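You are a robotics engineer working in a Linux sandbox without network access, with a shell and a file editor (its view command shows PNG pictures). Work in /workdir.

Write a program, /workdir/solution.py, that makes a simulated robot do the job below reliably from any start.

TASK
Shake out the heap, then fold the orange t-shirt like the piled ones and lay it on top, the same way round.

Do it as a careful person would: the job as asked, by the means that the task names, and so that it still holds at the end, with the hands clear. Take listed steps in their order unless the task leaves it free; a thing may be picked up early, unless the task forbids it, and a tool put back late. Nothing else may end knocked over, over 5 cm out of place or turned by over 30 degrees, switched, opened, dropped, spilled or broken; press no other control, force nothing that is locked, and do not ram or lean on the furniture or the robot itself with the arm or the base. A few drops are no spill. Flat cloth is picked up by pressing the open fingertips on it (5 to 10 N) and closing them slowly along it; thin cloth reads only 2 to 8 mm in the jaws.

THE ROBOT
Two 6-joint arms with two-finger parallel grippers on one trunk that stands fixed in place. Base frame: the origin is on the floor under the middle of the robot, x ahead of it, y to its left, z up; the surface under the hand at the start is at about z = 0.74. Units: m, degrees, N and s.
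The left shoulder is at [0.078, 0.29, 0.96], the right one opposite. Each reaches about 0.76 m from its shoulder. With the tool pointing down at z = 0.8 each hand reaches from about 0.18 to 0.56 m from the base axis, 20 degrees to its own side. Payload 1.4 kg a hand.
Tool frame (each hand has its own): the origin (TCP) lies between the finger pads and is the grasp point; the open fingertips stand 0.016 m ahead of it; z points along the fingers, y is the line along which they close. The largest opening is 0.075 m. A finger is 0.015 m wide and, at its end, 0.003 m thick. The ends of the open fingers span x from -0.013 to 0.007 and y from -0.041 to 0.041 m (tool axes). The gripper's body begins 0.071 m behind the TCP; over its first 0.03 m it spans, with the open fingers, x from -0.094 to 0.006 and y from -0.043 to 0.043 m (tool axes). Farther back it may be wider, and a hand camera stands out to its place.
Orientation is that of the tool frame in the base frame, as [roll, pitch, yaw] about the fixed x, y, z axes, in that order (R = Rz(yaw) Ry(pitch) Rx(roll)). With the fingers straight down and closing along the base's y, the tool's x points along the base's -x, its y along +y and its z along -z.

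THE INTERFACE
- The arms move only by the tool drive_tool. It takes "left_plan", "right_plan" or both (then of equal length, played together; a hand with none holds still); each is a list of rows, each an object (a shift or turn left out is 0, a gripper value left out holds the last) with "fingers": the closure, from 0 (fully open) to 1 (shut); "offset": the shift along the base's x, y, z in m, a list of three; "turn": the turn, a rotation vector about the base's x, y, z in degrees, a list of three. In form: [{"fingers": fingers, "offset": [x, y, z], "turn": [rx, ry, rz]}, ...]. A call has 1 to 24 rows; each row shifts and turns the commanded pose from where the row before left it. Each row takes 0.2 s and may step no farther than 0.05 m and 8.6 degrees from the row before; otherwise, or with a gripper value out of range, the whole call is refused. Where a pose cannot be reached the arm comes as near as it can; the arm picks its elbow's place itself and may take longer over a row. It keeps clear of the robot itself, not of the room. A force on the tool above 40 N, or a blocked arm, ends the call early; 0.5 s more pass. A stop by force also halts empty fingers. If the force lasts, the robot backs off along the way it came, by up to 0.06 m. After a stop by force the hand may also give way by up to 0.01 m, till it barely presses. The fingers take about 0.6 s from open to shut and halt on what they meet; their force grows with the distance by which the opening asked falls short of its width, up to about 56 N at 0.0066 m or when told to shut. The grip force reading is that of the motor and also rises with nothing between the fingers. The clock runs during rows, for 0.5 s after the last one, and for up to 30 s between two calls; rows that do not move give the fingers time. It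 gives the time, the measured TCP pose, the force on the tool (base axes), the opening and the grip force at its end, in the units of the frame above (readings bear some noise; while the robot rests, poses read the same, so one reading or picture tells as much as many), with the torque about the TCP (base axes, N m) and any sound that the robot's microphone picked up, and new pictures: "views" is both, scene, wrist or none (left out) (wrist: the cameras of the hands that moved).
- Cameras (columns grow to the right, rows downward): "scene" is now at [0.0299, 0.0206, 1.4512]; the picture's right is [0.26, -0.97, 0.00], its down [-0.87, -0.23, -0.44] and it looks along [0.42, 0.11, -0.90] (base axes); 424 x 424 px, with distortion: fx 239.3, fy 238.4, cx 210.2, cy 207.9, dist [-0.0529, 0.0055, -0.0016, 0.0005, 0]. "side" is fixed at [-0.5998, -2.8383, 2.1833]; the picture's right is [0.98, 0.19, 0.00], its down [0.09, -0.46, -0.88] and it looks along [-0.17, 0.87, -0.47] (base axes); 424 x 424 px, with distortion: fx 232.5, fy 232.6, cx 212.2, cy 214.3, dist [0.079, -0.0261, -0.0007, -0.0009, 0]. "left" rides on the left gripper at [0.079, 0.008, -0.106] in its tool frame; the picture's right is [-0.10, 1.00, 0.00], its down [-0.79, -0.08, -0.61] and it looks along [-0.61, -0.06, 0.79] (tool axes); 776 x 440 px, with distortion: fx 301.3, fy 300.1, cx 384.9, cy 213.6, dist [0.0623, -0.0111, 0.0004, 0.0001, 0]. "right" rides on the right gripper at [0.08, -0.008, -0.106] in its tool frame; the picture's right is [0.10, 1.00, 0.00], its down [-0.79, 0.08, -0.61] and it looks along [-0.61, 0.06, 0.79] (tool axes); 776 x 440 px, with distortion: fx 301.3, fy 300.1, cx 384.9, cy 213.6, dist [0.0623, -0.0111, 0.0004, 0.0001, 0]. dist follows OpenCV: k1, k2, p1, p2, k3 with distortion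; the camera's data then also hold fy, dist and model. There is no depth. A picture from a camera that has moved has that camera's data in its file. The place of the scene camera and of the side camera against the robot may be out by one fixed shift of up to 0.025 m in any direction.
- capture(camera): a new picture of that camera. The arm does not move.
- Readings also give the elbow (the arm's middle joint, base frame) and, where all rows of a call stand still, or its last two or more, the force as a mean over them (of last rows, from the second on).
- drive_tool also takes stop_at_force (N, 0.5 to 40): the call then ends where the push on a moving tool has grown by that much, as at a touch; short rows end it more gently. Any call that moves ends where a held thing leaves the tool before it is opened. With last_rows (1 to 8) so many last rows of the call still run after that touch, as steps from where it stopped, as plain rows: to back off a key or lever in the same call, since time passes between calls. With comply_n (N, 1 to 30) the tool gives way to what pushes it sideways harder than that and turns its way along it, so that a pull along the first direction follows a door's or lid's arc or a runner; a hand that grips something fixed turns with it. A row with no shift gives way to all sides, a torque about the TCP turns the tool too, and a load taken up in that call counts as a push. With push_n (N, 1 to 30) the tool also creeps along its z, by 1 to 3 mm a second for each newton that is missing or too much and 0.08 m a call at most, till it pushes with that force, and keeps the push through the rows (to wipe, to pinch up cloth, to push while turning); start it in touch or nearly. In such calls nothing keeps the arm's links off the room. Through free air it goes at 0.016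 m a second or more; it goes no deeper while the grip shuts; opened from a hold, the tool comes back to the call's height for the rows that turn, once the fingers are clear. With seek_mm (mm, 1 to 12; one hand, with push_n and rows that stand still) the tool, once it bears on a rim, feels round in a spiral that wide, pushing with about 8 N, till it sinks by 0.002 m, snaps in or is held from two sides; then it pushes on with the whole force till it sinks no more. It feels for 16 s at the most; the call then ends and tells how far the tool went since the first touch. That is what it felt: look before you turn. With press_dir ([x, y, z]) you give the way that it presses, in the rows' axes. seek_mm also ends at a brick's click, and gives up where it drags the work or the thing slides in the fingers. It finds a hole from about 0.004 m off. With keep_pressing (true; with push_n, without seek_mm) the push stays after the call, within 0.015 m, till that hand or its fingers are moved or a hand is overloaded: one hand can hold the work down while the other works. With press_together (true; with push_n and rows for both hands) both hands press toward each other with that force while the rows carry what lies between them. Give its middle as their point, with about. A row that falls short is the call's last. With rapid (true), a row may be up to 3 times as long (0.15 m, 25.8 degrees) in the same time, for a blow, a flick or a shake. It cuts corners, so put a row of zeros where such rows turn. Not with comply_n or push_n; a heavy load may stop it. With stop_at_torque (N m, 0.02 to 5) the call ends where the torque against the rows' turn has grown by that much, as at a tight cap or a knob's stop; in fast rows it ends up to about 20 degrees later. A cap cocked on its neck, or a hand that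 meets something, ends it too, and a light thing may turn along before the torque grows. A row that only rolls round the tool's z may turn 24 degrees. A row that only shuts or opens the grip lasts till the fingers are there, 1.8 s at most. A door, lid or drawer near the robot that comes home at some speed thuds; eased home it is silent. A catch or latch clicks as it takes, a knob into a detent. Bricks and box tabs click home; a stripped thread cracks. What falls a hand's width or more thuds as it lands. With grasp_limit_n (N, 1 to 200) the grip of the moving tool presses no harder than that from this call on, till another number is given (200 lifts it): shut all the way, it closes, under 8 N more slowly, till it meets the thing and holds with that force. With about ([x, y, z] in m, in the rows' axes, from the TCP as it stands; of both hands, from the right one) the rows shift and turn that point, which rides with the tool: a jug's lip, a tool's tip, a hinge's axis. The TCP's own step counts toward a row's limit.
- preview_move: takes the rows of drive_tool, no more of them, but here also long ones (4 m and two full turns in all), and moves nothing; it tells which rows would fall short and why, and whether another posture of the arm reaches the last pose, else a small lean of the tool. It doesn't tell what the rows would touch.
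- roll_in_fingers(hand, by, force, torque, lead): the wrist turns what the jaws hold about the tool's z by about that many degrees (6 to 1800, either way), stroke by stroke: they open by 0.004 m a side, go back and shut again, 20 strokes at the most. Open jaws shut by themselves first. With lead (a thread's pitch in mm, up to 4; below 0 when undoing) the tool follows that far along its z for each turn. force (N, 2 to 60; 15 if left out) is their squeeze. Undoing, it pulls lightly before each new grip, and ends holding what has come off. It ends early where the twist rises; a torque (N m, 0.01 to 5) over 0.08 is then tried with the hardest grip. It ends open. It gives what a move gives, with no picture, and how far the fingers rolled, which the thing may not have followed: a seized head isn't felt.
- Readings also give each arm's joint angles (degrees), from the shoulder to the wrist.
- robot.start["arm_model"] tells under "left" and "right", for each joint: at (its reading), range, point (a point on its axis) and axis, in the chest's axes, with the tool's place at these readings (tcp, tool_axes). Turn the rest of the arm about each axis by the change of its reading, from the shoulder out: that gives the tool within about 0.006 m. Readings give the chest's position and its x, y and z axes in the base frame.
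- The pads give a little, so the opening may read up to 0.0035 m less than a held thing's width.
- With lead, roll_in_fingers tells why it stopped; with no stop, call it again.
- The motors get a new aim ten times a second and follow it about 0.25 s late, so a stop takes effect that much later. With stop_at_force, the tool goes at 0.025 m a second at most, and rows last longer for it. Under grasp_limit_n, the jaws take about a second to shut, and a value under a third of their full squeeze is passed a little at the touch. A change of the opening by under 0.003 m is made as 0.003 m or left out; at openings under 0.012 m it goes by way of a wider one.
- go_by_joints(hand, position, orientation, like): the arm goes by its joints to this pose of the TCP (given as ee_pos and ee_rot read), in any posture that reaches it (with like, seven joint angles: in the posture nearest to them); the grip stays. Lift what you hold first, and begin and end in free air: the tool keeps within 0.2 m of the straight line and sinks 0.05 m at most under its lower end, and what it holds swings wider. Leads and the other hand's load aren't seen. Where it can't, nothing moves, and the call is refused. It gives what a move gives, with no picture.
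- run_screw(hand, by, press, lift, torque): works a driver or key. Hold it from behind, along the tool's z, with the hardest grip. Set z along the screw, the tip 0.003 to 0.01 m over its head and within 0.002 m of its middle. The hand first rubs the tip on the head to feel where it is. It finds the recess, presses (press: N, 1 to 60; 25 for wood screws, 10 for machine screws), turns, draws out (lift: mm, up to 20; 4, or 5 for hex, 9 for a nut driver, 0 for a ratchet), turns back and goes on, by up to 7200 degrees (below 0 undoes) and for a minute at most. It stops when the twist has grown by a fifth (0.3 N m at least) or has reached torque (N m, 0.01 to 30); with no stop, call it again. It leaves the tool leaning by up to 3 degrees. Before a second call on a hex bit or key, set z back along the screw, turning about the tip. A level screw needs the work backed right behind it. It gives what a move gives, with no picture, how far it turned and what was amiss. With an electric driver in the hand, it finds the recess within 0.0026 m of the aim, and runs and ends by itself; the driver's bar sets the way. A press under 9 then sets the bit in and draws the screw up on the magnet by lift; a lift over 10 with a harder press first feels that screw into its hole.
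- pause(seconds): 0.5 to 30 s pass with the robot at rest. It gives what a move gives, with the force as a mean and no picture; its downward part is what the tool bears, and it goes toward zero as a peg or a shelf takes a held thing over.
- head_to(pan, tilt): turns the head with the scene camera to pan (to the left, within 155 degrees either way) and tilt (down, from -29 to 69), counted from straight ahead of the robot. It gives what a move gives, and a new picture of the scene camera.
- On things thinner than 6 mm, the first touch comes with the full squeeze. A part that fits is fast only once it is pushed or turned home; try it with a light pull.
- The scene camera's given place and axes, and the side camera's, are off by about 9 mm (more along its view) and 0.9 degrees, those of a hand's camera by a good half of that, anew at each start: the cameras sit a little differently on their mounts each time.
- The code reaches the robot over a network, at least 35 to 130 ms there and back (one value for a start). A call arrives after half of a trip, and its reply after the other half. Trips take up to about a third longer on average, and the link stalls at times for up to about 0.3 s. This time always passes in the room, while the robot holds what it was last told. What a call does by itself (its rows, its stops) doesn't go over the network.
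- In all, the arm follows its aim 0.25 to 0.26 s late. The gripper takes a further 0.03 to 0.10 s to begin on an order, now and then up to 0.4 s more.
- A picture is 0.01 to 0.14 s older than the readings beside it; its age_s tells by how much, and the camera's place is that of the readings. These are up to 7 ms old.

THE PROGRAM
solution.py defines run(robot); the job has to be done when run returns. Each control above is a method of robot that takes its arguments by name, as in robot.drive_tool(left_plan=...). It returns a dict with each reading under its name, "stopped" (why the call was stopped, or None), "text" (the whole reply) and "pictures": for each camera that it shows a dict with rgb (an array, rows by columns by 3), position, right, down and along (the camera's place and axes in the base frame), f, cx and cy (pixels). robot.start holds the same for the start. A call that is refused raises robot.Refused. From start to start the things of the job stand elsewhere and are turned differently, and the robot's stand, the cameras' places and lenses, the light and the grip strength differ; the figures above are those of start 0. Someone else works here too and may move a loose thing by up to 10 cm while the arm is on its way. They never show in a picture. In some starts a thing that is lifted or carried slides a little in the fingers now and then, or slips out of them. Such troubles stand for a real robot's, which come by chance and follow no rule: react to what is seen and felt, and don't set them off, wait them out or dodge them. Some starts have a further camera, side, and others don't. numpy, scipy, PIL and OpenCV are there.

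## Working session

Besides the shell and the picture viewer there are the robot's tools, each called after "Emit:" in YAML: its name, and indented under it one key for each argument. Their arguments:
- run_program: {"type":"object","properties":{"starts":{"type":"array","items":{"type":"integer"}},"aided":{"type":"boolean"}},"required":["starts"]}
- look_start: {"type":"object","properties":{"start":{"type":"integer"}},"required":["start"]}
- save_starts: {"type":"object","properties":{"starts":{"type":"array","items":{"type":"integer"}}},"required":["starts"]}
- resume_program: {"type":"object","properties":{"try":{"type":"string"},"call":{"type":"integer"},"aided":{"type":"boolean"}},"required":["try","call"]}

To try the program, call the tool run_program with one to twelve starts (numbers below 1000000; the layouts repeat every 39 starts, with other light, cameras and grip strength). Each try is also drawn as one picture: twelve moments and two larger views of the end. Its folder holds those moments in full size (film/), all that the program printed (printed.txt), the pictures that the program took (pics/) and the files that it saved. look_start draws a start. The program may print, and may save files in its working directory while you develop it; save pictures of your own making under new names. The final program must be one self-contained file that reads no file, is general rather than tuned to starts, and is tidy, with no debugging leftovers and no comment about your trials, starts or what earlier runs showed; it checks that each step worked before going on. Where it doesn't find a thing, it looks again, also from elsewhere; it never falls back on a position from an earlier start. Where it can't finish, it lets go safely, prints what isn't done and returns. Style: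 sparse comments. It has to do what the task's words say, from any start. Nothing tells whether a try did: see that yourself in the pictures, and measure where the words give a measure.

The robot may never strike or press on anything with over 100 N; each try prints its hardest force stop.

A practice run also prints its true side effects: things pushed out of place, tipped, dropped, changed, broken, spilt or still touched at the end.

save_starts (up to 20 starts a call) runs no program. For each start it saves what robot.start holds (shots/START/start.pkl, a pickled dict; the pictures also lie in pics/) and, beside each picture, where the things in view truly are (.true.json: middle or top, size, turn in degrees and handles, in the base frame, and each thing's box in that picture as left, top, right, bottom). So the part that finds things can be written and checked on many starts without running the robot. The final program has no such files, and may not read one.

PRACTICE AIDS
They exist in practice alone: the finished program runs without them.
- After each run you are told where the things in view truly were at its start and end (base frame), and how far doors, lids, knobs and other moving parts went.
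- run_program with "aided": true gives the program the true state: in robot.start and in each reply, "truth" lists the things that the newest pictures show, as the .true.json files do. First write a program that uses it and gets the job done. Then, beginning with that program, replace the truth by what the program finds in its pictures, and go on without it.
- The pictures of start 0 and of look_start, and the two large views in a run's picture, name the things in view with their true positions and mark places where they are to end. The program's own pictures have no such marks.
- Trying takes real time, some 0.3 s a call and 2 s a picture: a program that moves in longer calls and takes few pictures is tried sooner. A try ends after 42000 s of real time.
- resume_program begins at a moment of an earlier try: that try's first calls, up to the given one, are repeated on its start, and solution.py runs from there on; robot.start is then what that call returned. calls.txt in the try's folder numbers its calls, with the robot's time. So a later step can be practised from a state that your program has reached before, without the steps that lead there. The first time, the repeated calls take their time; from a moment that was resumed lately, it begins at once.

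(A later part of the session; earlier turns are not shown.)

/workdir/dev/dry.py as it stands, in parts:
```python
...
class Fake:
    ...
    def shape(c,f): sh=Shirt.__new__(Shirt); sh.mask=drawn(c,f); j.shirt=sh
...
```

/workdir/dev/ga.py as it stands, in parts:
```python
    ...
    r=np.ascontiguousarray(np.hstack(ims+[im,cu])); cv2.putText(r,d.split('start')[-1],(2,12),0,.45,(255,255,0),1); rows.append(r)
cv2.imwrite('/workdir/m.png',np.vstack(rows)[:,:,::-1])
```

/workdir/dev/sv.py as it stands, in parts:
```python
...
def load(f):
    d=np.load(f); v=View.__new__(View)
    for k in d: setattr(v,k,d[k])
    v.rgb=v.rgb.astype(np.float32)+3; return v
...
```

```bash
cd /workdir; cat > dev/mp.py <<'EOF'
# mp.py cols scale files... : montage of pictures
import sys,cv2,numpy as np
cols,s=int(sys.argv[1]),float(sys.argv[2]); ims=[]
for f in sys.argv[3:]:
    a=cv2.imread(f)
    a=a[20:340,130:650] if a.shape[1]==776 else cv2.resize(a[100:292,60:372],(520,320),interpolation=cv2.INTER_CUBIC) if a.shape[1]==424 else cv2.resize(a,(520,320))
    a=cv2.resize(a,None,fx=s,fy=s,interpolation=cv2.INTER_AREA)
    cv2.putText(a,f.split('start')[-1].replace('/pics/',':')[:-4],(2,14),0,.5,(0,255,255),1); ims.append(a)
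while len(ims)%cols: ims.append(ims[0]*0)
cv2.imwrite('/workdir/m.png',np.vstack([np.hstack(ims[i:i+cols]) for i in range(0,len(ims),cols)]))
EOF
d=runs/040_start10/pics; python3 dev/mp.py 3 .85 $d/051_right.png $d/063_right.png $d/063_left.png $d/073_left.png $d/073_right.png $d/085_left.png $d/085_right.png $d/088_left.png $d/088_right.png $d/089_left.png $d/089_right.png $d/099_right.png
```

```text
(no output)
```

View /workdir/m.png

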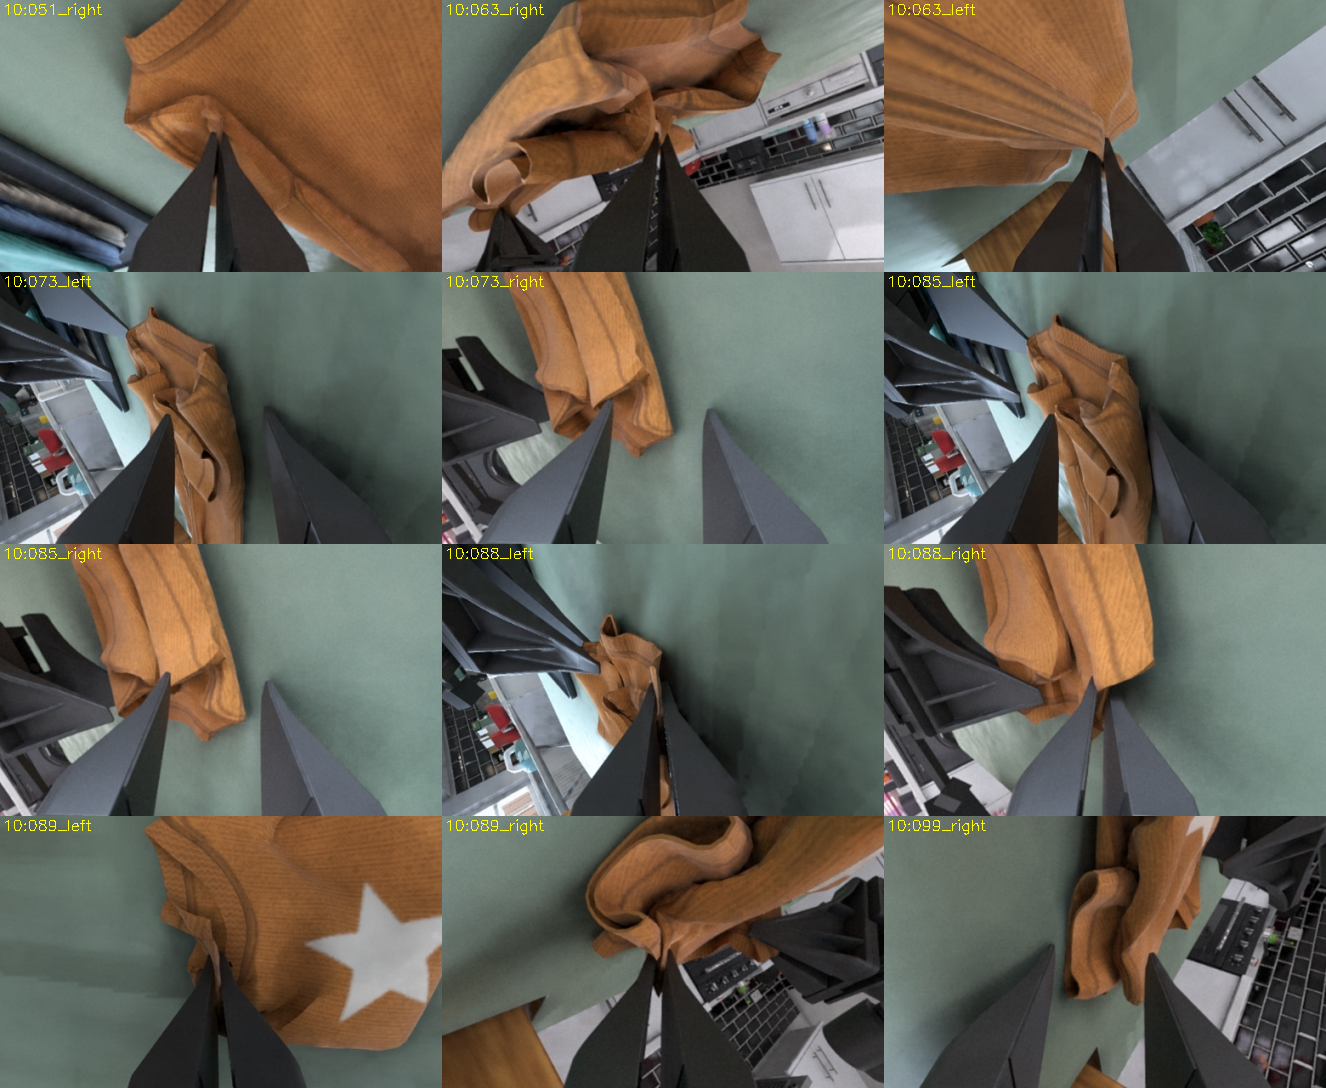

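```bash
cd /workdir; for r in 030 031 032 033 034 035 036 037 038 039; do f=$(ls -d runs/${r}_* | head -1); echo "$r: $(ls -d runs/${r}_* | wc -l) $(grep -h '^VARIANTS' $f/solution.py | cut -c1-260)"; done; grep -A2 '^P = ' runs/039_start1/solution.py; cat dev/ps.py; python3 dev/ps.py runs/040_start{1,2,5,6,7,10} | cut -c1-220
```

```text
030: 9 VARIANTS = [dict(mode=0), dict(mode=1), dict(mode=2)]
031: 0 
032: 0 
033: 0 
034: 9 VARIANTS = [dict(mode=0, pitch=-30), dict(mode=1, pitch=0), dict(mode=2)]
035: 11 VARIANTS = [dict(toe0=0, half=.128, hem_in=.016, hem_open=.04, toe1=15), dict(toe0=90, half=.125, hem_in=.014, hem_open=.04, toe1=75), dict(toe0=-45, half=.123, hem_in=.013, hem_open=.045, toe1=-30)]
036: 8 VARIANTS = [dict(toe0=0, half=.128, hem_in=.016, hem_open=.04, toe1=15), dict(toe0=90, half=.125, hem_in=.014, hem_open=.04, toe1=75), dict(toe0=-45, half=.123, hem_in=.013, hem_open=.045, toe1=-30)]
037: 10 VARIANTS = [dict(mode=0, back=.03), dict(mode=0, back=.01), dict(mode=1)]
038: 9 VARIANTS = [dict(forward=.0), dict(forward=.02), dict(forward=.045)]
039: 9 VARIANTS = [dict(), dict(invert=True, flip=135), dict(flip=0, flip_tilt=15, inset=.017)]
P = dict(taut=.006, tilt=60, tilt_s=54, depth=.032, clasp=.015, nose=10, roll=45, fold=.082, fold_hem=.06, short=.03, shoulder=.022, over=.0, turn=135,
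         inset=.025, flip=80, flip_tilt=50, invert=False, star=.42)

import sys,glob,re
rows=[]
for d in sys.argv[1:]:
    st={}; nf=0
    for l in open(d+'/log.txt'):
        m=re.search(r'stand (\w+) .* slope (\S+) agree (\S+) at \[\s*(\S+)\s+(\S+?)\s*\]',l)
        if m: st[m[1]]=(float(m[2]),float(m[3]),float(m[4]),float(m[5]))
        m=re.search(r"wish \{'left': \[(\S+), (\S+)\], 'right': \[(\S+), (\S+)\]",l)
        if m: w=list(map(float,m.groups()))
        if re.search(r'>pinch ',l) and st:
            step=l.split()[1].split('>')[0]; g=re.findall(r'g(0\.\d+)',l); F=re.findall(r'F\[[^\]]*?(-?\d+)\]',l)
            if step=='fold_side': nf+=1; step+=str(nf)
            for i,h in enumerate(('left','right')): rows.append((step,h,st[h][0],float(g[i])*1e3,d[5:].replace('_start',':'),F[i]))
for k in sorted({r[:2] for r in rows}):
    print(k,' '.join('%+.0f:%.1f'%r[2:4] for r in sorted(rows,key=lambda r:r[2]) if r[:2]==k))
('draw_out', 'left') -1:3.6 +0:2.7 +1:1.8 +1:4.4
('draw_out', 'right') -1:2.6 -0:4.0 +0:2.3 +1:4.1
('fold_side1', 'left') -6:4.2 -1:2.7 -0:2.8 +0:2.5 +0:2.7 +1:5.6
('fold_side1', 'right') -13:3.0 -1:3.2 -1:2.2 -0:3.6 +1:2.7 +5:4.9
('fold_side2', 'left') -3:3.4 -0:2.3 -0:4.2 -0:2.1 -0:4.4 -0:2.8
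('fold_side2', 'right') -0:2.3 -0:2.0 -0:2.3 -0:1.7 +0:2.2 +1:3.0
('shake_out', 'left') -3:2.4 -3:2.3 -1:3.0 +0:4.2 +1:2.3 +3:4.6
('shake_out', 'right') -2:2.7 -2:2.6 -0:2.7 +0:2.5 +0:2.3 +0:2.9ls: cannot access 'runs/031_*': No such file or directory
ls: cannot access 'runs/031_*': No such file or directory
grep: /solution.py: No such file or directory
ls: cannot access 'runs/032_*': No such file or directory
ls: cannot access 'runs/032_*': No such file or directory
grep: /solution.py: No such file or directory
ls: cannot access 'runs/033_*': No such file or directory
ls: cannot access 'runs/033_*': No such file or directory
grep: /solution.py: No such file or directory
```

```bash
cd /workdir; d=runs/040_start; python3 dev/mp.py 4 .65 $(for s in 5 6 2; do ls $d$s/film/* | sed -n '2,5p'; done); ls ${d}5/film; sed -n 1,60p ${d}5/log.txt | cut -c1-200 | grep -v '^      T'
```

```text
00_0s.png
01_16s.png
02_31s.png
03_49s.png
04_71s.png
05_82s.png
06_99s.png
07_121s.png
08_135s.png
09_163s.png
10_186s.png
11_205s.png
001 look>park>travel             t=3/2 | l [0.249 0.521 0.959] e[-1  1 -1] F[1 1 0] g0.0750 | r [ 0.199 -0.579  0.98 ] e[-1  1  0] F[-3  5 -3] g0.0750
002 look                         t=4/3
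    see: pile (0.386 -0.358 -21.5) area 0.1057 spread (0.453 0.051 0.9) ov 0.978 hem [-0.221, -0.22, -0.22] | pile err [-10.   3.] 0.5 neck [128. -10.] open 1.00 top 0.749 hem [[-215.0, 124.0], [-214.
003 calibrate>calibrate>travel   t=8/7 | l [0.431 0.05  0.794] e[-1 -1  4] F[-3  3  0] g0.0750 | r [ 0.388 -0.359  0.835] e[ 2 -2  5] F[ 0 -1  2] g0.0750
    see: pile (0.386 -0.360 -21.5) area 0.1057 spread (0.453 0.049 0.9) ov 0.978 hem [-0.221, -0.22, -0.22] | pile err [-9.  1.] 0.5 neck [128.  -8.] open 1.00 top 0.749 hem [[-215.0, 126.0], [-214.0,
    see: pile (0.392 -0.360 -21.3) area 0.1027 spread (0.455 0.044 1.4) ov 0.974 hem [-0.219, -0.219, -0.219] | pile err [-3.  3.] 0.7 neck [126.  -4.] open 1.00 top 0.749 hem [[-216.0, 132.0], [-217.
004 calibrate>calibrate          t=10/9 | l [0.432 0.052 0.855] e[-1  1 -5] F[ 5 -3  0] g0.0750 | r [ 0.385 -0.359  0.895] e[-1 -1 -5] F[-1  0 -2] g0.0750
       wish {'left': [0.522, 0.155], 'right': [0.528, -0.065]}
005 draw_out>take>set_down>set_down>travel t=13/11 | l [0.52  0.181 0.845] e[-1  0 -7] F[ 8 -2  0] g0.0750 | r [ 0.528 -0.091  0.857] e[ 0 -1  5] F[4 2 1] g0.0750
006 draw_out>take>set_down>set_down t=14/11 | l [0.526 0.156 0.777] e[3 0 5] F[0 0 0] g0.0400 | r [ 0.531 -0.064  0.78 ] e[3 1 8] F[1 0 1] g0.0400
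007 draw_out>take>set_down>set_down>press t=16/26 | l [0.515 0.159 0.741] e[ 8 -2 20] F[-4  2  7] g0.0400 | r [ 0.52  -0.07   0.742] e[ 9  4 26] F[-2 -2  8] g0.0400
       stand left off [-4.  3.  2.] rot(tool) [ 1.7 -3.5 -0.4] slope -2.8 agree 0.88 at [0.511 0.162] cpu 0.1
       stand right off [0. 0. 0.] rot(tool) [0. 0. 0.] slope 1.0 agree 0.59 at [ 0.52 -0.07] cpu 0.1
008 draw_out>take>set_down>set_down t=17/38 | l [0.531 0.151 0.752] e[-3  2 -6] F[-6  3  0] g0.0400 | r [ 0.534 -0.061  0.758] e[-2 -2 -1] F[-5 -3  0] g0.0400
009 draw_out>take>set_down>set_down>press t=19/55 | l [0.53  0.151 0.742] e[13 -3 24] F[-4  2  8] g0.0400 | r [ 0.53  -0.064  0.743] e[12  5 28] F[-6 -3  7] g0.0400
       stand left off [-4.  5.  1.] rot(tool) [ 2.2 -3.2 -1.7] slope -0.6 agree 1.00 at [0.526 0.156] cpu 0.1
       stand right off [-0. -1. -0.] rot(tool) [-1.6 -0.1 -0.8] slope 1.2 agree 1.00 at [ 0.53  -0.064] cpu 0.1
010 draw_out>take>pinch          t=22/94 | l [0.53  0.149 0.741] e[13 -5 23] F[-2  1  7] g0.0036 | r [ 0.53  -0.061  0.742] e[12  8 27] F[-4 -2  7] g0.0041
011 draw_out>carry>carry         t=24/127 | l [0.578 0.171 0.759] e[ 0 -4  4] F[ 0 -1  0] g0.0036 | r [ 0.578 -0.037  0.762] e[1 2 6] F[1 1 1] g0.0039
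012 draw_out>let_go              t=25/135 | l [0.578 0.172 0.758] e[ 1 -3  3] F[-6  0  1] g0.0297 | r [ 0.578 -0.038  0.762] e[1 2 6] F[ 0 -1  1] g0.0300
013 draw_out>let_go              t=27/138 | l [0.571 0.21  0.848] e[ -2  -1 -10] F[-3  0 -1] g0.0297 | r [ 0.561 -0.076  0.847] e[ -2  -1 -11] F[-2  0 -3] g0.0300
014 look>park>travel             t=31/140 | l [0.254 0.521 0.96 ] e[4 1 0] F[4 3 2] g0.0297 | r [ 0.203 -0.583  0.978] e[ 3 -3 -2] F[ 3 -5  2] g0.0300
015 look                         t=0/141
    see: pile (0.392 -0.360 -21.5) area 0.0991 spread (0.518 0.068 2.3) ov 0.947 hem [-0.218, -0.218, -0.218] | pile err [-3.  3.] 0.5 neck [122.  -4.] open 1.00 top 0.758 hem [[-216.0, 132.0], [-216.
       wish {'left': [0.319, 0.186], 'right': [0.329, -0.064]}
016 shake_out>take>set_down>set_down>travel t=36/145 | l [0.324 0.223 0.86 ] e[2 0 3] F[3 1 2] g0.0297 | r [ 0.344 -0.111  0.855] e[ 0  0 -1] F[ 3  4 -1] g0.0300
017 shake_out>take>set_down>set_down>travel t=37/145 | l [0.319 0.211 0.856] e[2 0 4] F[0 1 2] g0.0297 | r [ 0.329 -0.089  0.851] e[-1  0 -1] F[ 2  1 -2] g0.0300
018 shake_out>take>set_down>set_down t=39/146 | l [0.321 0.185 0.776] e[ 2 -1  4] F[-1  1  2] g0.0398 | r [ 0.329 -0.065  0.775] e[0 0 3] F[-3 -4  2] g0.0399
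019 shake_out>take>set_down>set_down>press t=40/159 | l [0.318 0.186 0.742] e[ 3 -3  7] F[0 1 7] g0.0396 | r [ 0.323 -0.067  0.742] e[ 8  4 15] F[-2 -1  7] g0.0398
       stand left off [-3. -2.  0.] rot(tool) [-1.2 -0.3 -1.6] slope 1.1 agree 1.00 at [0.316 0.184] cpu 0.1
       stand right off [-4.  9.  1.] rot(tool) [-2.6  0.5 -5.7] slope 4.6 agree 1.00 at [ 0.319 -0.058] cpu 0.1
020 shake_out>take>set_down>set_down t=42/169 | l [0.316 0.188 0.754] e[-6  1 -4] F[ 0  0 -2] g0.0398 | r [ 0.338 -0.072  0.757] e[ 0 -2 -2] F[ 1  4 -2] g0.0399
021 shake_out>take>set_down>set_down>press t=43/181 | l [0.322 0.187 0.741] e[ 4 -3  8] F[-1  0  6] g0.0398 | r [ 0.331 -0.074  0.741] e[ 8  4 15] F[-3 -2 10] g0.0399
       stand left off [-2. -3.  0.] rot(tool) [-2.2 -0.4 -1.8] slope 1.4 agree 1.00 at [0.32  0.184] cpu 0.1
       stand right off [-2. 11.  2.] rot(tool) [ 0.9 -0.  -4.4] slope -3.1 agree 1.00 at [ 0.329 -0.063] cpu 0.1
022 shake_out>take>set_down>set_down t=44/193 | l [0.319 0.188 0.755] e[-2  0 -3] F[ 2 -1  0] g0.0398 | r [ 0.335 -0.075  0.754] e[-3 -4 -3] F[ 0  0 -4] g0.0399
023 shake_out>take>set_down>set_down>press t=46/204 | l [0.32  0.189 0.741] e[ 3 -3  8] F[0 0 8] g0.0398 | r [ 0.334 -0.073  0.741] e[10  6 16] F[-1 -2  8] g0.0398
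       stand left off [-2. -3.  2.] rot(tool) [ 0.9 -0.8 -0.1] slope -3.0 agree 1.00 at [0.318 0.186] cpu 0.1
       stand right off [-1.  9.  2.] rot(tool) [ 1.4 -0.1 -4.9] slope -1.5 agree 1.00 at [ 0.333 -0.064] cpu 0.1
024 shake_out>take>pinch         t=49/238 | l [0.321 0.183 0.741] e[ 4 -9  8] F[-2 -1  6] g0.0024 | r [ 0.341 -0.064  0.741] e[17 15 16] F[0 0 6] g0.0027
025 shake_out>carry>carry        t=54/288 | l [0.326 0.215 1.127] e[-4 -6  2] F[ 1 -5  0] g0.0022 | r [ 0.344 -0.036  1.121] e[-8 16 -4] F[-1  3 -4] g0.0022
026 shake_out>shake              t=56/309 | l [0.326 0.215 1.115] e[-4 -6  5] F[ 1 -1  2] g0.0022 | r [ 0.343 -0.035  1.111] e[-9 18  1] F[2 6 2] g0.0022
027 shake_out>carry>carry        t=58/322 | l [0.237 0.207 1.106] e[-4 -7  7] F[ 0 -6  1] g0.0022 | r [ 0.256 -0.041  1.106] e[-7 19  6] F[2 5 0] g0.0024
028 shake_out>carry>carry        t=62/368 | l [0.599 0.232 0.769] e[  0 -13  11] F[-8 -6  2] g0.0022 | r [ 0.614 -0.008  0.77 ] e[-7 21 12] F[-9  0  1] g0.0022
029 shake_out>unclasp            t=64/377 | l [0.609 0.246 0.766] e[ 0 -3  7] F[-5 -2  1] g0.0301 | r [ 0.614 -0.021  0.76 ] e[-1  0 -1] F[3 0 0] g0.0302
030 shake_out>unclasp            t=65/382 | l [0.609 0.286 0.776] e[ 1 -2  6] F[-6 -2  2] g0.0301 | r [ 0.616 -0.061  0.766] e[ 1  1 -7] F[ 9  3 -2] g0.0302
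031 shake_out>unclasp            t=67/384 | l [0.606 0.296 0.861] e[-2 -3 -9] F[ 9  3 -2] g0.0301 | r [ 0.613 -0.073  0.862] e[ -2  -1 -12] F[-3  0 -3] g0.0302
032 look>park>travel             t=71/386 | l [0.254 0.521 0.959] e[ 4  1 -1] F[3 3 2] g0.0301 | r [ 0.202 -0.581  0.978] e[ 2 -1 -2] F[ 1 -1 -2] g0.0302
033 look                         t=0/387
    see: pile (0.393 -0.360 -21.2) area 0.0857 | pile err [-3.  3.] 0.8
       wish {'left': [0.605, 0.006], 'right': [0.391, -0.059]}
```

```bash
cd /workdir; python3 dev/mp.py 4 .65 $(for s in 1 2 5 6 7 10; do for f in runs/040_start$s/pics/*_scene.png; do b=${f%_scene.png}; [ -f ${b}_left.png ] && [ ${b##*/} != 000 ] && echo $f; done; done)
```

```text
(no output)
```

View /workdir/m.png

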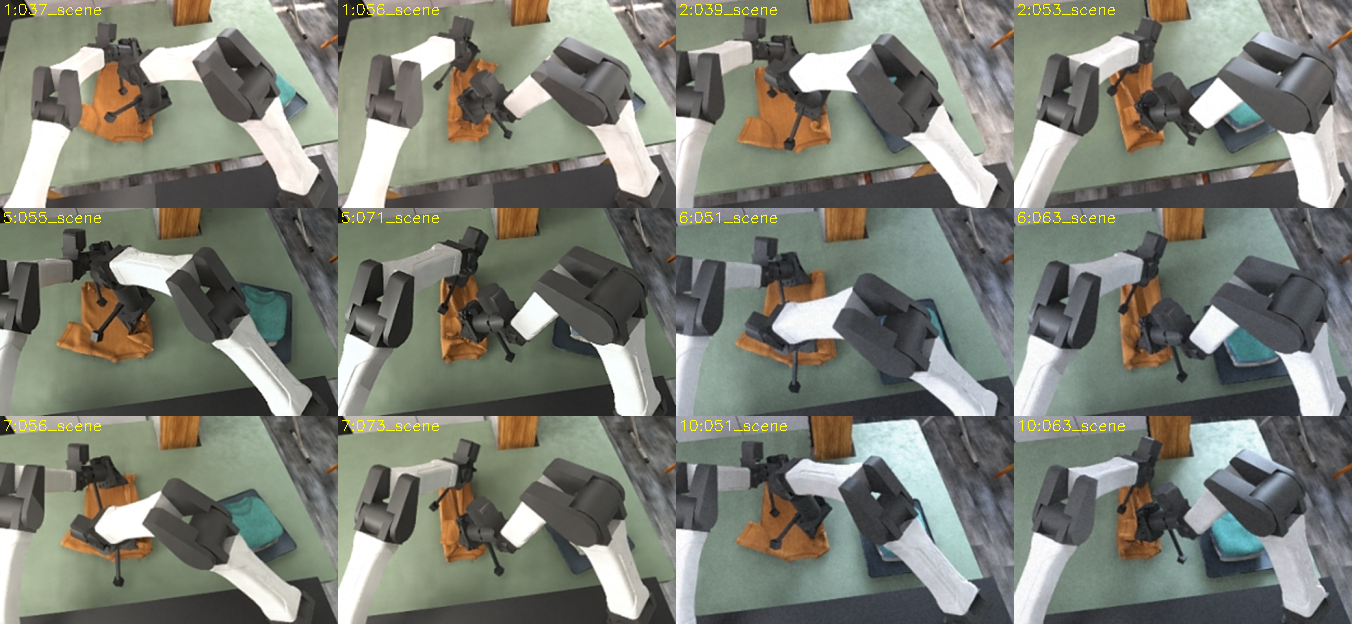

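```bash
cd /workdir; for f in p4_023 p4_035; do echo "== $f"; sed -n '/def fold_side/,/def fold_over\|def halve\|def stack/p' dev/$f.py | head -45; done; python3 - <<'EOF'
import json,glob
for n in range(39):
    try: T=json.load(open(f'/workdir/shots/{n}/pics/000_scene.true.json'))['things']
    except Exception as e: continue
    if n<20:
        o=[t for t in T if 'orange' in t['name']][0]; p=[t for t in T if 'teal' in t['name']][0]
        print(n,o['centre'][:2],'pile',p['centre'][:2],round(p['yaw']+90), end=' | ')
print(); print(json.dumps(T)[:2500])
EOF
```

```text
== p4_023
    def fold_side(self, back, side, cuff, hem):
        """Lays one side over the back, the left hand at its hem and the right one at its sleeve."""
        starts = back(hem - .02, side * .118, FLOOR), back(*cuff, FLOOR)
        ends = (back(hem - .02, side * P['hem_to'], FLOOR + .018),
                back(cuff[0], side * (P['sleeve'] - max(abs(cuff[1]), .178)), FLOOR + .018))
        held = self.take({hand: (tip, reaching(hand, tip)) for hand, tip in zip(HANDS, starts)}, opening=.04)
        roll = turn(back.axes[0] * side * P['roll'])
        laid = arrange({hand: (tip, roll @ held[hand][1]) for hand, tip in zip(HANDS, ends)})
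        self.carry(shifted(held, UP * .015), *arch(held, laid), speed=.1)
        self.arms.let_go()

    def fold_over(self, back, half):
== p4_035
    def fold_side(self, back, side, goal):
        """Draws the shirt taut to the goal by a hem corner and a cuff, and lays that side over the back."""
        hem = self.shirt.reach(back, side * .1, 1) - .02
        cuff = self.shirt.cuff(back, side, P['cuff'])
        if cuff is None:
            raise Failed('a sleeve is hidden')
        corner = back(hem, self.shirt.edge(back, hem, side) - side * P['corner'], FLOOR)
        held = self.take({'left': (corner, facing(back.angle, 25)),
                          'right': (back(*cuff, FLOOR), reaching('right', back(*cuff)))}, opening=P['open'])
        roll = turn(goal.axes[0] * side * P['roll'])
        taut, laid = {}, {}
        for hand, along, out, loop, rise in (('left', hem, .135 - P['corner'], P['loop_hem'], .012),
                                             ('right', min(cuff[0], -.0075) - .008, .1925 - .85 * P['cuff'], P['loop_cuff'], .025)):
            attitude = held[hand][1]
            out -= abs(attitude[:, 1] @ back.axes[1]) * P['open'] / 2
            taut[hand] = goal(along, side * out, FLOOR + rise), attitude
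            laid[hand] = goal(along, side * (.163 + loop - out), FLOOR + .018), roll @ attitude
        taut, laid = arrange(taut, pile=self.pile), arrange(laid)
        self.carry(shifted(held, UP * .012), taut, speed=.1)
        self.carry(*arch(taut, laid), speed=.1)
        self.arms.let_go()

    def fold_over(self, strip, length):
0 [0.484, 0.076] pile [0.426, -0.403] -6 | 1 [0.498, 0.038] pile [0.431, -0.394] 27 | 2 [0.505, 0.198] pile [0.42, -0.262] 20 | 3 [0.411, 0.136] pile [0.327, -0.293] -3 | 4 [0.443, 0.145] pile [0.42, -0.256] 13 | 5 [0.421, 0.04] pile [0.394, -0.364] -22 | 6 [0.439, 0.16] pile [0.344, -0.264] 0 | 7 [0.445, 0.087] pile [0.385, -0.342] 16 | 8 [0.48, 0.203] pile [0.404, -0.201] -6 | 9 [0.414, 0.087] pile [0.389, -0.307] -14 | 10 [0.402, 0.195] pile [0.368, -0.249] 1 | 11 [0.477, 0.036] pile [0.493, -0.383] 9 | 12 [0.427, 0.252] pile [0.368, -0.177] -10 | 13 [0.373, 0.141] pile [0.324, -0.296] 27 | 14 [0.467, 0.064] pile [0.372, -0.405] 26 | 15 [0.39, 0.091] pile [0.382, -0.28] -21 | 16 [0.419, 0.196] pile [0.361, -0.213] -15 | 17 [0.426, 0.028] pile [0.324, -0.377] 18 | 18 [0.399, 0.163] pile [0.401, -0.278] 9 | 19 [0.42, 0.123] pile [0.409, -0.33] -12 | 
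[{"name": "orange baby t-shirt", "centre": [0.42, 0.123, 0.742], "corners": [[0.221, 0.229, 0.742], [0.26, -0.037, 0.744], [0.538, -0.071, 0.743], [0.477, 0.342, 0.743]], "top_z": 0.749, "own_corners": [[0.221, 0.229, 0.742], [0.26, -0.037, 0.744], [0.538, -0.071, 0.743], [0.477, 0.342, 0.743]], "lies_open": 1.0, "neck": [0.58, 0.146, 0.742], "box": [154, 156, 251, 232]}, {"name": "folded teal t-shirt", "centre": [0.409, -0.33, 0.794], "size": [0.163, 0.178, 0.02], "yaw": -102.0, "tilt": 0, "foot_top_z": [0.784, 0.804], "box": [296, 183, 340, 230]}, {"name": "folded blue t-shirt", "centre": [0.412, -0.337, 0.774], "size": [0.163, 0.178, 0.02], "yaw": -101.0, "tilt": 0, "foot_top_z": [0.762, 0.786], "box": [293, 186, 330, 232]}, {"name": "folded cream t-shirt", "centre": [0.409, -0.34, 0.754], "size": [0.163, 0.178, 0.02], "yaw": -102.0, "tilt": 0, "foot_top_z": [0.742, 0.766], "box": [292, 194, 328, 235]}, {"name": "clothes tray", "centre": [0.41, -0.329, 0.746], "size": [0.23, 0.26, 0.012], "yaw": -102.0, "tilt": 0, "foot_top_z": [0.74, 0.752], "box": [276, 176, 344, 251]}]
```

```bash
cd /workdir; for s in 1 2 5 6 7 10; do echo "== $s"; cat runs/040_start$s/printed.txt | cut -c1-200; grep ' T c' runs/040_start$s/log.txt | awk '{print $7}' | uniq | tr '\n' ' '; grep ' T c' runs/040_start$s/log.txt | tail -1; grep 'box' runs/040_start$s/log.txt | cut -c1-140; done
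```

```text
== 1
END c [33. 41.] top 0.827 neck [68. 67.]
0.749 0.748 0.767 0.768 0.784 0.771 0.776 0.775 0.777 0.775 0.816 0.8 0.799 0.923 0.937 0.834 0.827       T c [0.444, -0.347, 0.789] top 0.827 open 0.4 neck [0.463, -0.308, 0.811] own [[0.483, -0.227, 0.774], [0.583, -0.352, 0.75], [0.516, -0.47, 0.753], [0.423, -0.288, 0.78]] pile (0.433 -0.399 27.0) corners [[0.347, -0.303, 0.765], [0.464, -0.505, 0.777], [0.583, -0.352, 0.75], [0.483, -0.227, 0.774]]
    see: pile (0.432 -0.404 27.5) area 0.0498 box (0.492 0.051 -8.4) 0.328 x 0.145 | pile err [-3. -9.] 0.5
    see: pile (0.432 -0.403 27.5) area 0.0397 box (0.596 0.050 59.7) 0.240 x 0.183 | pile err [-3. -9.] 0.5
== 2
!! 64 fold_over>clasp>scoop ["stopped in row 7 (left hand): the force on the tool changed by as much as was asked; the commanded pose now lies on the row's line, as far along as the tool g
END c [26. 42.] top 0.861 neck [13. -6.]
0.749 0.75 0.749 0.773 0.763 0.787 0.78 0.786 0.781 0.782 0.775 0.831 0.817 0.926 0.937 0.863 0.861       T c [0.43, -0.214, 0.807] top 0.861 open 0.29 neck [0.434, -0.263, 0.823] own [[0.436, -0.184, 0.841], [0.51, -0.158, 0.765], [0.506, -0.339, 0.759], [0.377, -0.148, 0.829]] pile (0.420 -0.262 20.0) corners [[0.345, -0.152, 0.803], [0.442, -0.348, 0.781], [0.526, -0.316, 0.792], [0.505, -0.152, 0.771]]
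    see: pile (0.425 -0.266 21.2) area 0.0454 box (0.480 0.057 7.9) 0.324 x 0.134 | pile err [ 3. -5.] 1.2
    see: pile (0.425 -0.266 21.3) area 0.0258 box (0.585 0.091 0.7) 0.175 x 0.175 | pile err [ 3. -5.] 1.3
== 5
END c [ 2. -3.] top 0.845 neck [82. 24.]
0.749 0.758 0.757 0.775 0.79 0.789 0.779 0.785 0.81 0.783 0.939 0.949 0.846 0.845       T c [0.395, -0.368, 0.821] top 0.845 open 0.28 neck [0.479, -0.372, 0.81] own [[0.48, -0.359, 0.809], [0.436, -0.395, 0.812], [0.391, -0.431, 0.812], [0.41, -0.303, 0.817]] pile (0.394 -0.364 -22.0) corners [[0.308, -0.41, 0.823], [0.444, -0.454, 0.833], [0.488, -0.308, 0.827], [0.35, -0.282, 0.829]]
    see: pile (0.392 -0.360 -21.3) area 0.0684 box (0.477 0.086 -9.5) 0.323 x 0.235 | pile err [-3.  3.] 0.7
    see: pile (0.392 -0.360 -21.4) area 0.0425 box (0.473 0.049 1.5) 0.321 x 0.132 | pile err [-3.  3.] 0.6
    see: pile (0.392 -0.360 -21.4) area 0.0276 box (0.568 0.062 -4.0) 0.169 x 0.171 | pile err [-3.  3.] 0.6
== 6
!! 66 fold_over>clasp>scoop ["stopped in row 5 (right hand): the force on the tool changed by as much as was asked; the commanded pose now lies on the row's line, as far along as the tool 
END c [15.  5.] top 0.844 neck [92. 27.]
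0.749 0.75 0.749 0.763 0.762 0.758 0.759 0.76 0.79 0.785 0.781 0.775 0.777 0.776 0.807 0.777 0.936 0.951 0.843 0.844       T c [0.359, -0.259, 0.818] top 0.844 open 0.3 neck [0.436, -0.237, 0.81] own [[0.444, -0.206, 0.766], [0.406, -0.303, 0.809], [0.398, -0.295, 0.819], [0.38, -0.165, 0.813]] pile (0.344 -0.264 0.0) corners [[0.277, -0.329, 0.824], [0.43, -0.333, 0.831], [0.423, -0.161, 0.831], [0.301, -0.178, 0.812]]
    see: pile (0.343 -0.266 0.8) area 0.0458 box (0.460 0.044 1.9) 0.325 x 0.134 | pile err [-1. -2.] 0.8
    see: pile (0.343 -0.265 1.0) area 0.0265 box (0.552 0.051 6.8) 0.161 x 0.158 | pile err [-1. -1.] 1.0
== 7
!! 70 fold_over>clasp>scoop ["stopped in row 6 (right hand): the force on the tool changed by as much as was asked; the commanded pose now lies on the row's line, as far along as the tool 
END c [0. 0.] top 0.847 neck [71. 27.]
0.749 0.757 0.755 0.773 0.774 0.786 0.767 0.768 0.774 0.772 0.775 0.777 0.789 0.782 0.932 0.944 0.851 0.847       T c [0.385, -0.342, 0.821] top 0.847 open 0.27 neck [0.446, -0.296, 0.817] own [[0.486, -0.312, 0.782], [0.438, -0.355, 0.826], [0.426, -0.417, 0.816], [0.382, -0.271, 0.809]] pile (0.385 -0.342 16.0) corners [[0.312, -0.282, 0.822], [0.326, -0.419, 0.822], [0.457, -0.409, 0.82], [0.417, -0.242, 0.816]]
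    see: pile (0.380 -0.342 16.2) area 0.0435 box (0.489 0.062 5.5) 0.332 x 0.127 | pile err [-5.  1.] 0.2
    see: pile (0.380 -0.342 16.3) area 0.0260 box (0.588 0.083 3.4) 0.164 x 0.154 | pile err [-5.  1.] 0.3
== 10
!! 67 fold_over>clasp>scoop ["stopped in row 4 (right hand): the force on the tool changed by as much as was asked; the commanded pose now lies on the row's line, as far along as the tool 
END c [-4. -1.] top 0.855 neck [59. 44.]
0.749 0.754 0.753 0.757 0.758 0.786 0.778 0.784 0.775 0.777 0.775 0.805 0.783 0.933 0.95 0.854 0.855       T c [0.363, -0.251, 0.822] top 0.855 open 0.27 neck [0.425, -0.205, 0.809] own [[0.461, -0.233, 0.805], [0.415, -0.269, 0.81], [0.401, -0.331, 0.816], [0.372, -0.177, 0.805]] pile (0.367 -0.250 1.0) corners [[0.301, -0.189, 0.814], [0.29, -0.311, 0.82], [0.436, -0.313, 0.817], [0.419, -0.153, 0.827]]
    see: pile (0.358 -0.250 1.1) area 0.0693 box (0.486 0.094 -8.6) 0.322 x 0.220 | pile err [-9.  0.] 0.1
    see: pile (0.358 -0.250 1.2) area 0.0407 box (0.490 0.059 0.9) 0.332 x 0.120 | pile err [-9.  0.] 0.2
    see: pile (0.358 -0.250 1.5) area 0.0274 box (0.585 0.073 5.1) 0.171 x 0.172 | pile err [-8.  0.] 0.5
```

```bash
cd /workdir; for s in 6 10 5; do echo == $s; grep -B1 ' T c' runs/040_start$s/log.txt | grep -v '^--' | paste - - | sed -E 's/ t=.*T c/ c/; s/pile.*//; s/0\././g' | grep -E 'look|carry|park' | cut -c1-250; done; python3 dev/mp.py 3 .85 $(for s in 6 10 5; do ls runs/040_start$s/pics/*_right.png | tail -2; ls runs/040_start$s/pics/*_scene.png | tail -1; done)
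```

```text
== 6
002 look                         c [.439, .16, .742] top .749 open 1.0 neck [.598, .131, .742] own [[.285, .325, .742], [.236, .06, .744], [.488, -.062, .743], [.563, .349, .743]] 
015 look                         c [.484, .139, .743] top .763 open 1.0 neck [.639, .117, .742] own [[.323, .296, .747], [.288, .03, .744], [.544, -.074, .741], [.603, .32, .741]] 
030 look                         c [.47, .11, .743] top .758 open .97 neck [.309, .117, .742] own [[.652, .216, .748], [.636, -.009, .758], [.378, -.086, .744], [.389, .313, .744]] 
039 fold_side>carry>carry        c [.466, .062, .746] top .79 open .76 neck [.308, .055, .742] own [[.652, .146, .744], [.631, .011, .752], [.378, .017, .77], [.394, .251, .744]] 
043 look                         c [.467, .062, .745] top .785 open .76 neck [.308, .055, .742] own [[.651, .146, .744], [.633, .023, .752], [.376, .004, .778], [.394, .251, .744]] 
048 fold_side>carry>carry        c [.458, .045, .749] top .781 open .48 neck [.301, .056, .742] own [[.638, .069, .762], [.628, .036, .752], [.358, -.002, .763], [.353, .077, .768]] 
052 look                         c [.454, .044, .748] top .775 open .49 neck [.299, .054, .742] own [[.626, .056, .753], [.623, .041, .752], [.355, -.01, .757], [.357, .095, .771]] 
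070 fold_over>carry              c [.55, .048, .756] top .807 open .24 neck [.61, .06, .792] own [[.611, .056, .756], [.611, .038, .745], [.602, .021, .753], [.58, .118, .741]] 
075 look                         c [.55, .049, .755] top .777 open .28 neck [.628, .065, .742] own [[.612, .055, .752], [.61, .038, .746], [.602, .021, .753], [.577, .119, .741]] 
082 stack>carry>carry            c [.55, .044, .876] top .936 open .23 neck [.616, .065, .892] own [[.619, .035, .742], [.602, .014, .876], [.591, .015, .9], [.57, .125, .905]] 
083 stack>carry>carry            c [.358, -.262, .891] top .951 open .24 neck [.42, -.249, .905] own [[.45, -.216, .772], [.407, -.294, .892], [.395, -.3, .912], [.374, -.188, .918]] 
084 stack>carry>carry            c [.358, -.267, .817] top .843 open .29 neck [.429, -.254, .811] own [[.457, -.202, .775], [.405, -.303, .809], [.396, -.298, .816], [.379, -.192, .818]] 
091 closeup>park>travel          c [.359, -.259, .818] top .844 open .3 neck [.436, -.237, .81] own [[.444, -.206, .766], [.406, -.303, .809], [.398, -.295, .819], [.38, -.165, .813]] 
== 10
002 look                         c [.402, .195, .742] top .749 open 1.0 neck [.561, .224, .742] own [[.199, .295, .742], [.248, .03, .744], [.526, .005, .743], [.451, .416, .743]] 
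017 look                         c [.49, .15, .743] top .754 open 1.0 neck [.645, .162, .742] own [[.3, .271, .743], [.322, .003, .746], [.591, -.042, .741], [.563, .36, .743]] 
035 look                         c [.478, .102, .743] top .757 open .97 neck [.318, .094, .742] own [[.65, .221, .752], [.656, -.007, .748], [.404, -.098, .747], [.381, .299, .743]] 
040 fold_side>carry>carry        c [.487, .075, .747] top .786 open .72 neck [.33, .054, .742] own [[.668, .168, .751], [.634, .008, .783], [.399, .001, .78], [.406, .259, .746]] 
044 look                         c [.487, .075, .746] top .778 open .73 neck [.33, .054, .742] own [[.668, .168, .751], [.645, .061, .758], [.384, -.014, .77], [.406, .259, .746]] 
049 fold_side>carry>carry        c [.486, .059, .75] top .784 open .44 neck [.331, .075, .742] own [[.661, .068, .784], [.641, .08, .748], [.382, .004, .768], [.388, .103, .78]] 
053 look                         c [.487, .057, .749] top .775 open .44 neck [.332, .075, .742] own [[.662, .051, .769], [.638, .08, .748], [.38, -.007, .758], [.384, .099, .764]] 
071 fold_over>carry              c [.581, .072, .757] top .805 open .24 neck [.644, .086, .779] own [[.648, .043, .766], [.63, .073, .748], [.587, -.005, .767], [.588, .084, .749]] 
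076 look                         c [.581, .073, .756] top .783 open .27 neck [.661, .094, .753] own [[.651, .048, .757], [.63, .073, .748], [.612, -.022, .758], [.588, .084, .75]] 
085 stack>carry>carry            c [.576, .061, .875] top .933 open .22 neck [.645, .091, .891] own [[.632, .048, .753], [.62, .03, .85], [.602, -.007, .91], [.598, .126, .805]] 
086 stack>carry>carry            c [.362, -.255, .892] top .95 open .21 neck [.416, -.218, .894] own [[.457, -.232, .806], [.408, -.277, .87], [.4, -.319, .928], [.363, -.176, .816]] 
087 stack>carry>carry            c [.364, -.256, .82] top .854 open .24 neck [.423, -.22, .813] own [[.46, -.233, .805], [.415, -.27, .81], [.403, -.323, .82], [.371, -.178, .805]] 
094 closeup>park>travel          c [.363, -.251, .822] top .855 open .27 neck [.425, -.205, .809] own [[.461, -.233, .805], [.415, -.269, .81], [.401, -.331, .816], [.372, -.177, .805]] 
== 5
002 look                         c [.421, .04, .742] top .749 open 1.0 neck [.581, .043, .742] own [[.236, .171, .742], [.241, -.098, .744], [.512, -.167, .743], [.504, .251, .743]] 
015 look                         c [.483, .064, .743] top .758 open 1.0 neck [.64, .069, .742] own [[.297, .192, .742], [.307, -.077, .744], [.579, -.135, .741], [.566, .273, .741]] 
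033 look                         c [.473, .112, .745] top .775 open .87 neck [.316, .108, .742] own [[.564, .222, .761], [.601, -.006, .757], [.396, -.089, .741], [.373, .29, .746]] 
042 fold_side>carry>carry        c [.472, .068, .748] top .79 open .69 neck [.318, .041, .742] own [[.565, .155, .763], [.626, .026, .787], [.408, .008, .774], [.382, .247, .744]] 
046 look                         c [.472, .068, .747] top .789 open .69 neck [.318, .041, .742] own [[.564, .157, .763], [.617, .054, .759], [.399, .001, .778], [.382, .247, .744]] 
055 fold_side>carry>carry        c [.471, .048, .75] top .779 open .43 neck [.317, .055, .742] own [[.574, .074, .753], [.62, .056, .758], [.383, .002, .767], [.381, .077, .775]] 
059 look                         c [.472, .048, .749] top .785 open .43 neck [.317, .055, .742] own [[.572, .051, .758], [.62, .056, .758], [.381, -.002, .768], [.373, .084, .762]] 
072 fold_over>carry              c [.562, .061, .759] top .81 open .22 neck [.601, .073, .798] own [[.564, .054, .756], [.611, .046, .748], [.574, -.03, .741], [.55, .116, .755]] 
077 look                         c [.562, .06, .757] top .783 open .28 neck [.65, .064, .742] own [[.564, .053, .757], [.612, .039, .749], [.57, -.034, .741], [.549, .116, .755]] 
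084 stack>carry>carry            c [.564, .054, .889] top .939 open .24 neck [.644, .068, .896] own [[.571, .042, .864], [.61, .029, .879], [.568, .001, .906], [.563, .122, .873]] 
085 stack>carry>carry            c [.394, -.367, .894] top .949 open .25 neck [.469, -.368, .912] own [[.481, -.357, .814], [.434, -.405, .89], [.386, -.425, .915], [.403, -.305, .881]] 
086 stack>carry>carry            c [.394, -.369, .82] top .846 open .26 neck [.475, -.369, .813] own [[.479, -.359, .811], [.437, -.394, .815], [.391, -.428, .813], [.407, -.308, .815]] 
093 closeup>park>travel          c [.395, -.368, .821] top .845 open .28 neck [.479, -.372, .81] own [[.48, -.359, .809], [.436, -.395, .812], [.391, -.431, .812], [.41, -.303, .817]] 
```

View /workdir/m.png

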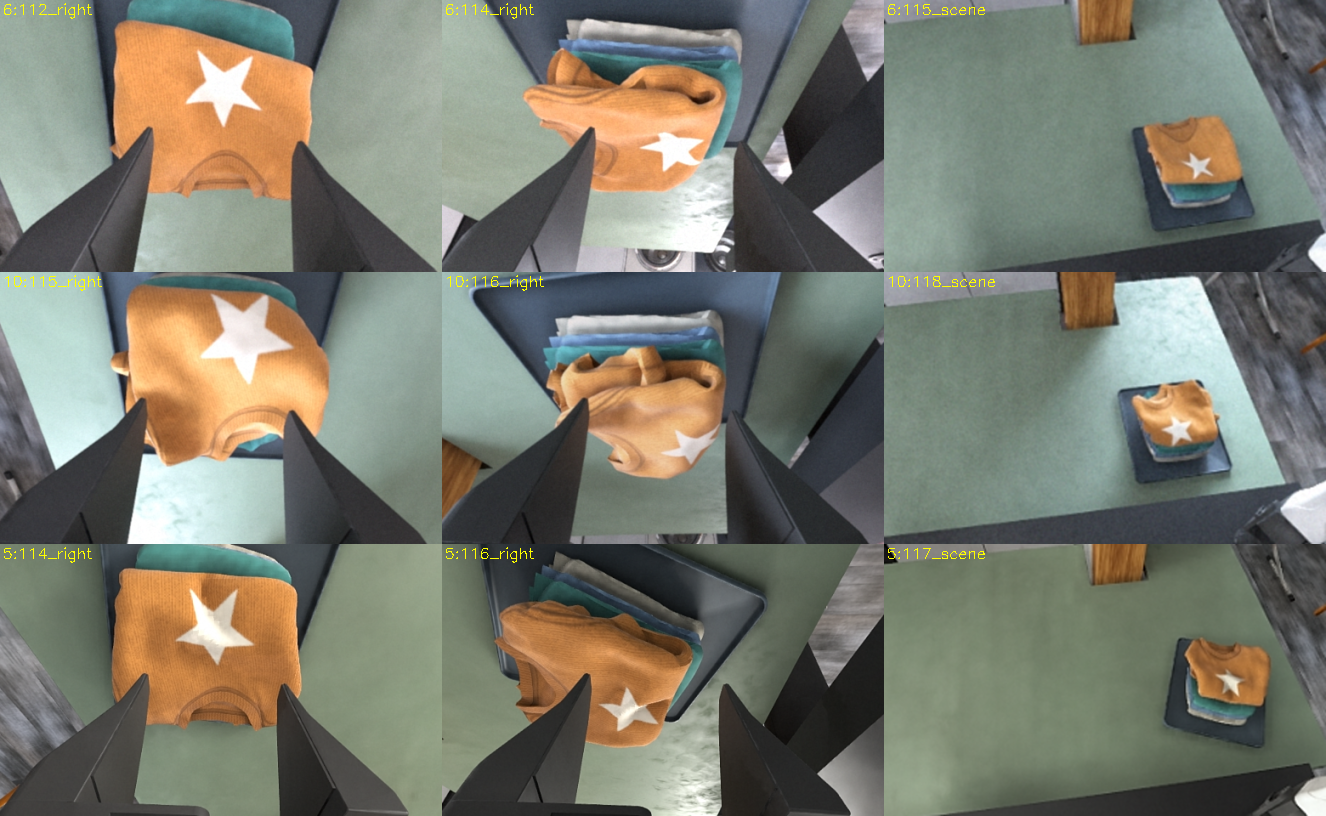

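```bash
cd /workdir; for f in p4_old p4_hang p4_023 p4_035 p4_038 x_wide x_037 x; do echo "== $f"; grep -A1 '    def \|^def ' dev/$f.py | grep '"""' | cut -c1-170 | grep -v "head's camera\|Hands tilted\|flat arch\|truly are\|Presses the open\|Pinches up" ; done; for e in 1 2 3 4 5 6 7 8 9 10 11 12 13; do echo "e$e: $(head -1 dev/e$e.py | cut -c1-150)"; done; ls runs | cut -d_ -f1 | uniq -c | tr '\n' ' ' | tr -s ' '
```

```text
== p4_old
    """Hands side by side, closing across the shirt."""
    """Hands at the shirt's two sides, closing along it."""
    """The right hand ahead of the left one, closing across the shirt."""
    """The way over the pile: to the right, which lays one side down, and back over it."""
    """The nearest place for the tray at which both hands can work over it."""
        """Lifts the shirt by its hem, shakes it and draws it out flat on the table."""
        """Lifts the shirt at its waist and lays it down doubled, the chest on top."""
        """Slides the tray sideways to the goal with the open fingertips of the right hand."""
        """Lifts the doubled shirt along one side and lays it on the pile so that both sides go under."""
== p4_hang
    """Hands at the shirt's two sides, closing along it."""
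    """The left hand at the shoulder and the right one at the hem, closing across the shirt."""
        """Lifts the shirt along one side, shakes it and lays it down so that both sides go under."""
        """Lifts the strip at its waist and lays it down doubled, the chest on top."""
        """Lifts the shirt by its hem, shakes it and lays it face down with the collar toward the robot."""
        """Lays one side over the back by its sleeve and its hem."""
        """Carries the shoulders over on to the hem."""
        """Takes the folded shirt by its two side edges and sets it on the pile."""
== p4_023
    """Hands leaning in from the two sides, closing along the shirt; pitch swings the fingers ahead."""
    """The attitude in which that hand most easily gets to a place on the table."""
        """Lifts the shirt by its hem, shakes it and lays it face down with the collar toward the robot."""
        """Lays one side over the back, the left hand at its hem and the right one at its sleeve."""
        """Carries the shoulders over on to the hem."""
        """Takes the folded shirt by its two side edges and sets it on the pile."""
== p4_035
    """Hands leaning in from the two sides, closing along the shirt; pitch and toe swing the fingers ahead."""
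    """Flanking hands, rolled to turn an end over; the right one is upside down, to have room for that."""
    """The attitude in which that hand most easily gets to a place on the table."""
        """Takes the two side edges, which lie 0.035 m outside the wished poses."""
        """Where the middle of the shirt can lie with room for a hand between it and the pile."""
        """Lifts the shirt by its hem, shakes it and lays it face down with the collar toward the robot."""
        """Draws the shirt taut to the goal by a hem corner and a cuff, and lays that side over the back."""
        """Carries the shoulders over on to the hem."""
        """Takes the folded shirt by its two side edges and sets it on the pile."""
== p4_038
    """Hands leaning in from the two sides, closing along the shirt; pitch swings the fingers ahead."""
    """Flanking hands, rolled to turn an end over; the right one is upside down, to have room for that."""
    """The attitude nearest to that heading in which the hand gets to a place on the table."""
        """Takes the two side edges, which lie 0.035 m outside the wished poses."""
        """Where the shirt's star can lie with that much room between it and the pile's tray."""
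        """Lifts the shirt by its sides near the hem, shakes it and lays it face down, the collar toward the robot."""
        """Lifts the face-down shirt by its sleeves' upper seams, shakes it and draws it out flat."""
        """Draws the shirt outward by shift at a hem corner and a sleeve, and lays that side over the back."""
        """Carries the shoulders over on to the hem."""
        """Takes the folded shirt by its two side edges and sets it on the pile."""
== x_wide
== x_037
== x
e1: def run(robot):
e2: def run(robot):
e3: def run(robot):
e4: def V(*a): return np.array(a,float)
e5: def side(b,ang,P):
e6: def run(robot):
e7: def phase1(b,ang,P,u,turn,zt,back,y0=.12):
e8: def phase1(b,ang,P,u,first,turn,zt,end,A=8):
e9: def phase1(b,ang,P,u,first,turn,zt,end,A=8):
e10: def mid(c,A,half,beta=0,tw=0):
e11: def mid(c,A,half,beta=0,tw=0):
e12: def mid(c,A,half,beta=0,tw=0):
e13: def mid(c,A,half,beta=0,tw=0):
 1 002 1 003 1 004 1 005 4 006 1 007 3 008 3 009 2 010 4 011 4 012 6 013 6 014 7 015 6 016 8 017 6 018 8 019 12 020 6 021 8 022 8 023 8 024 1 025 6 026 8 027 10 028 9 029 9 030 9 034 11 035 8 036 10 037 9 038 9 039 9 040 
```

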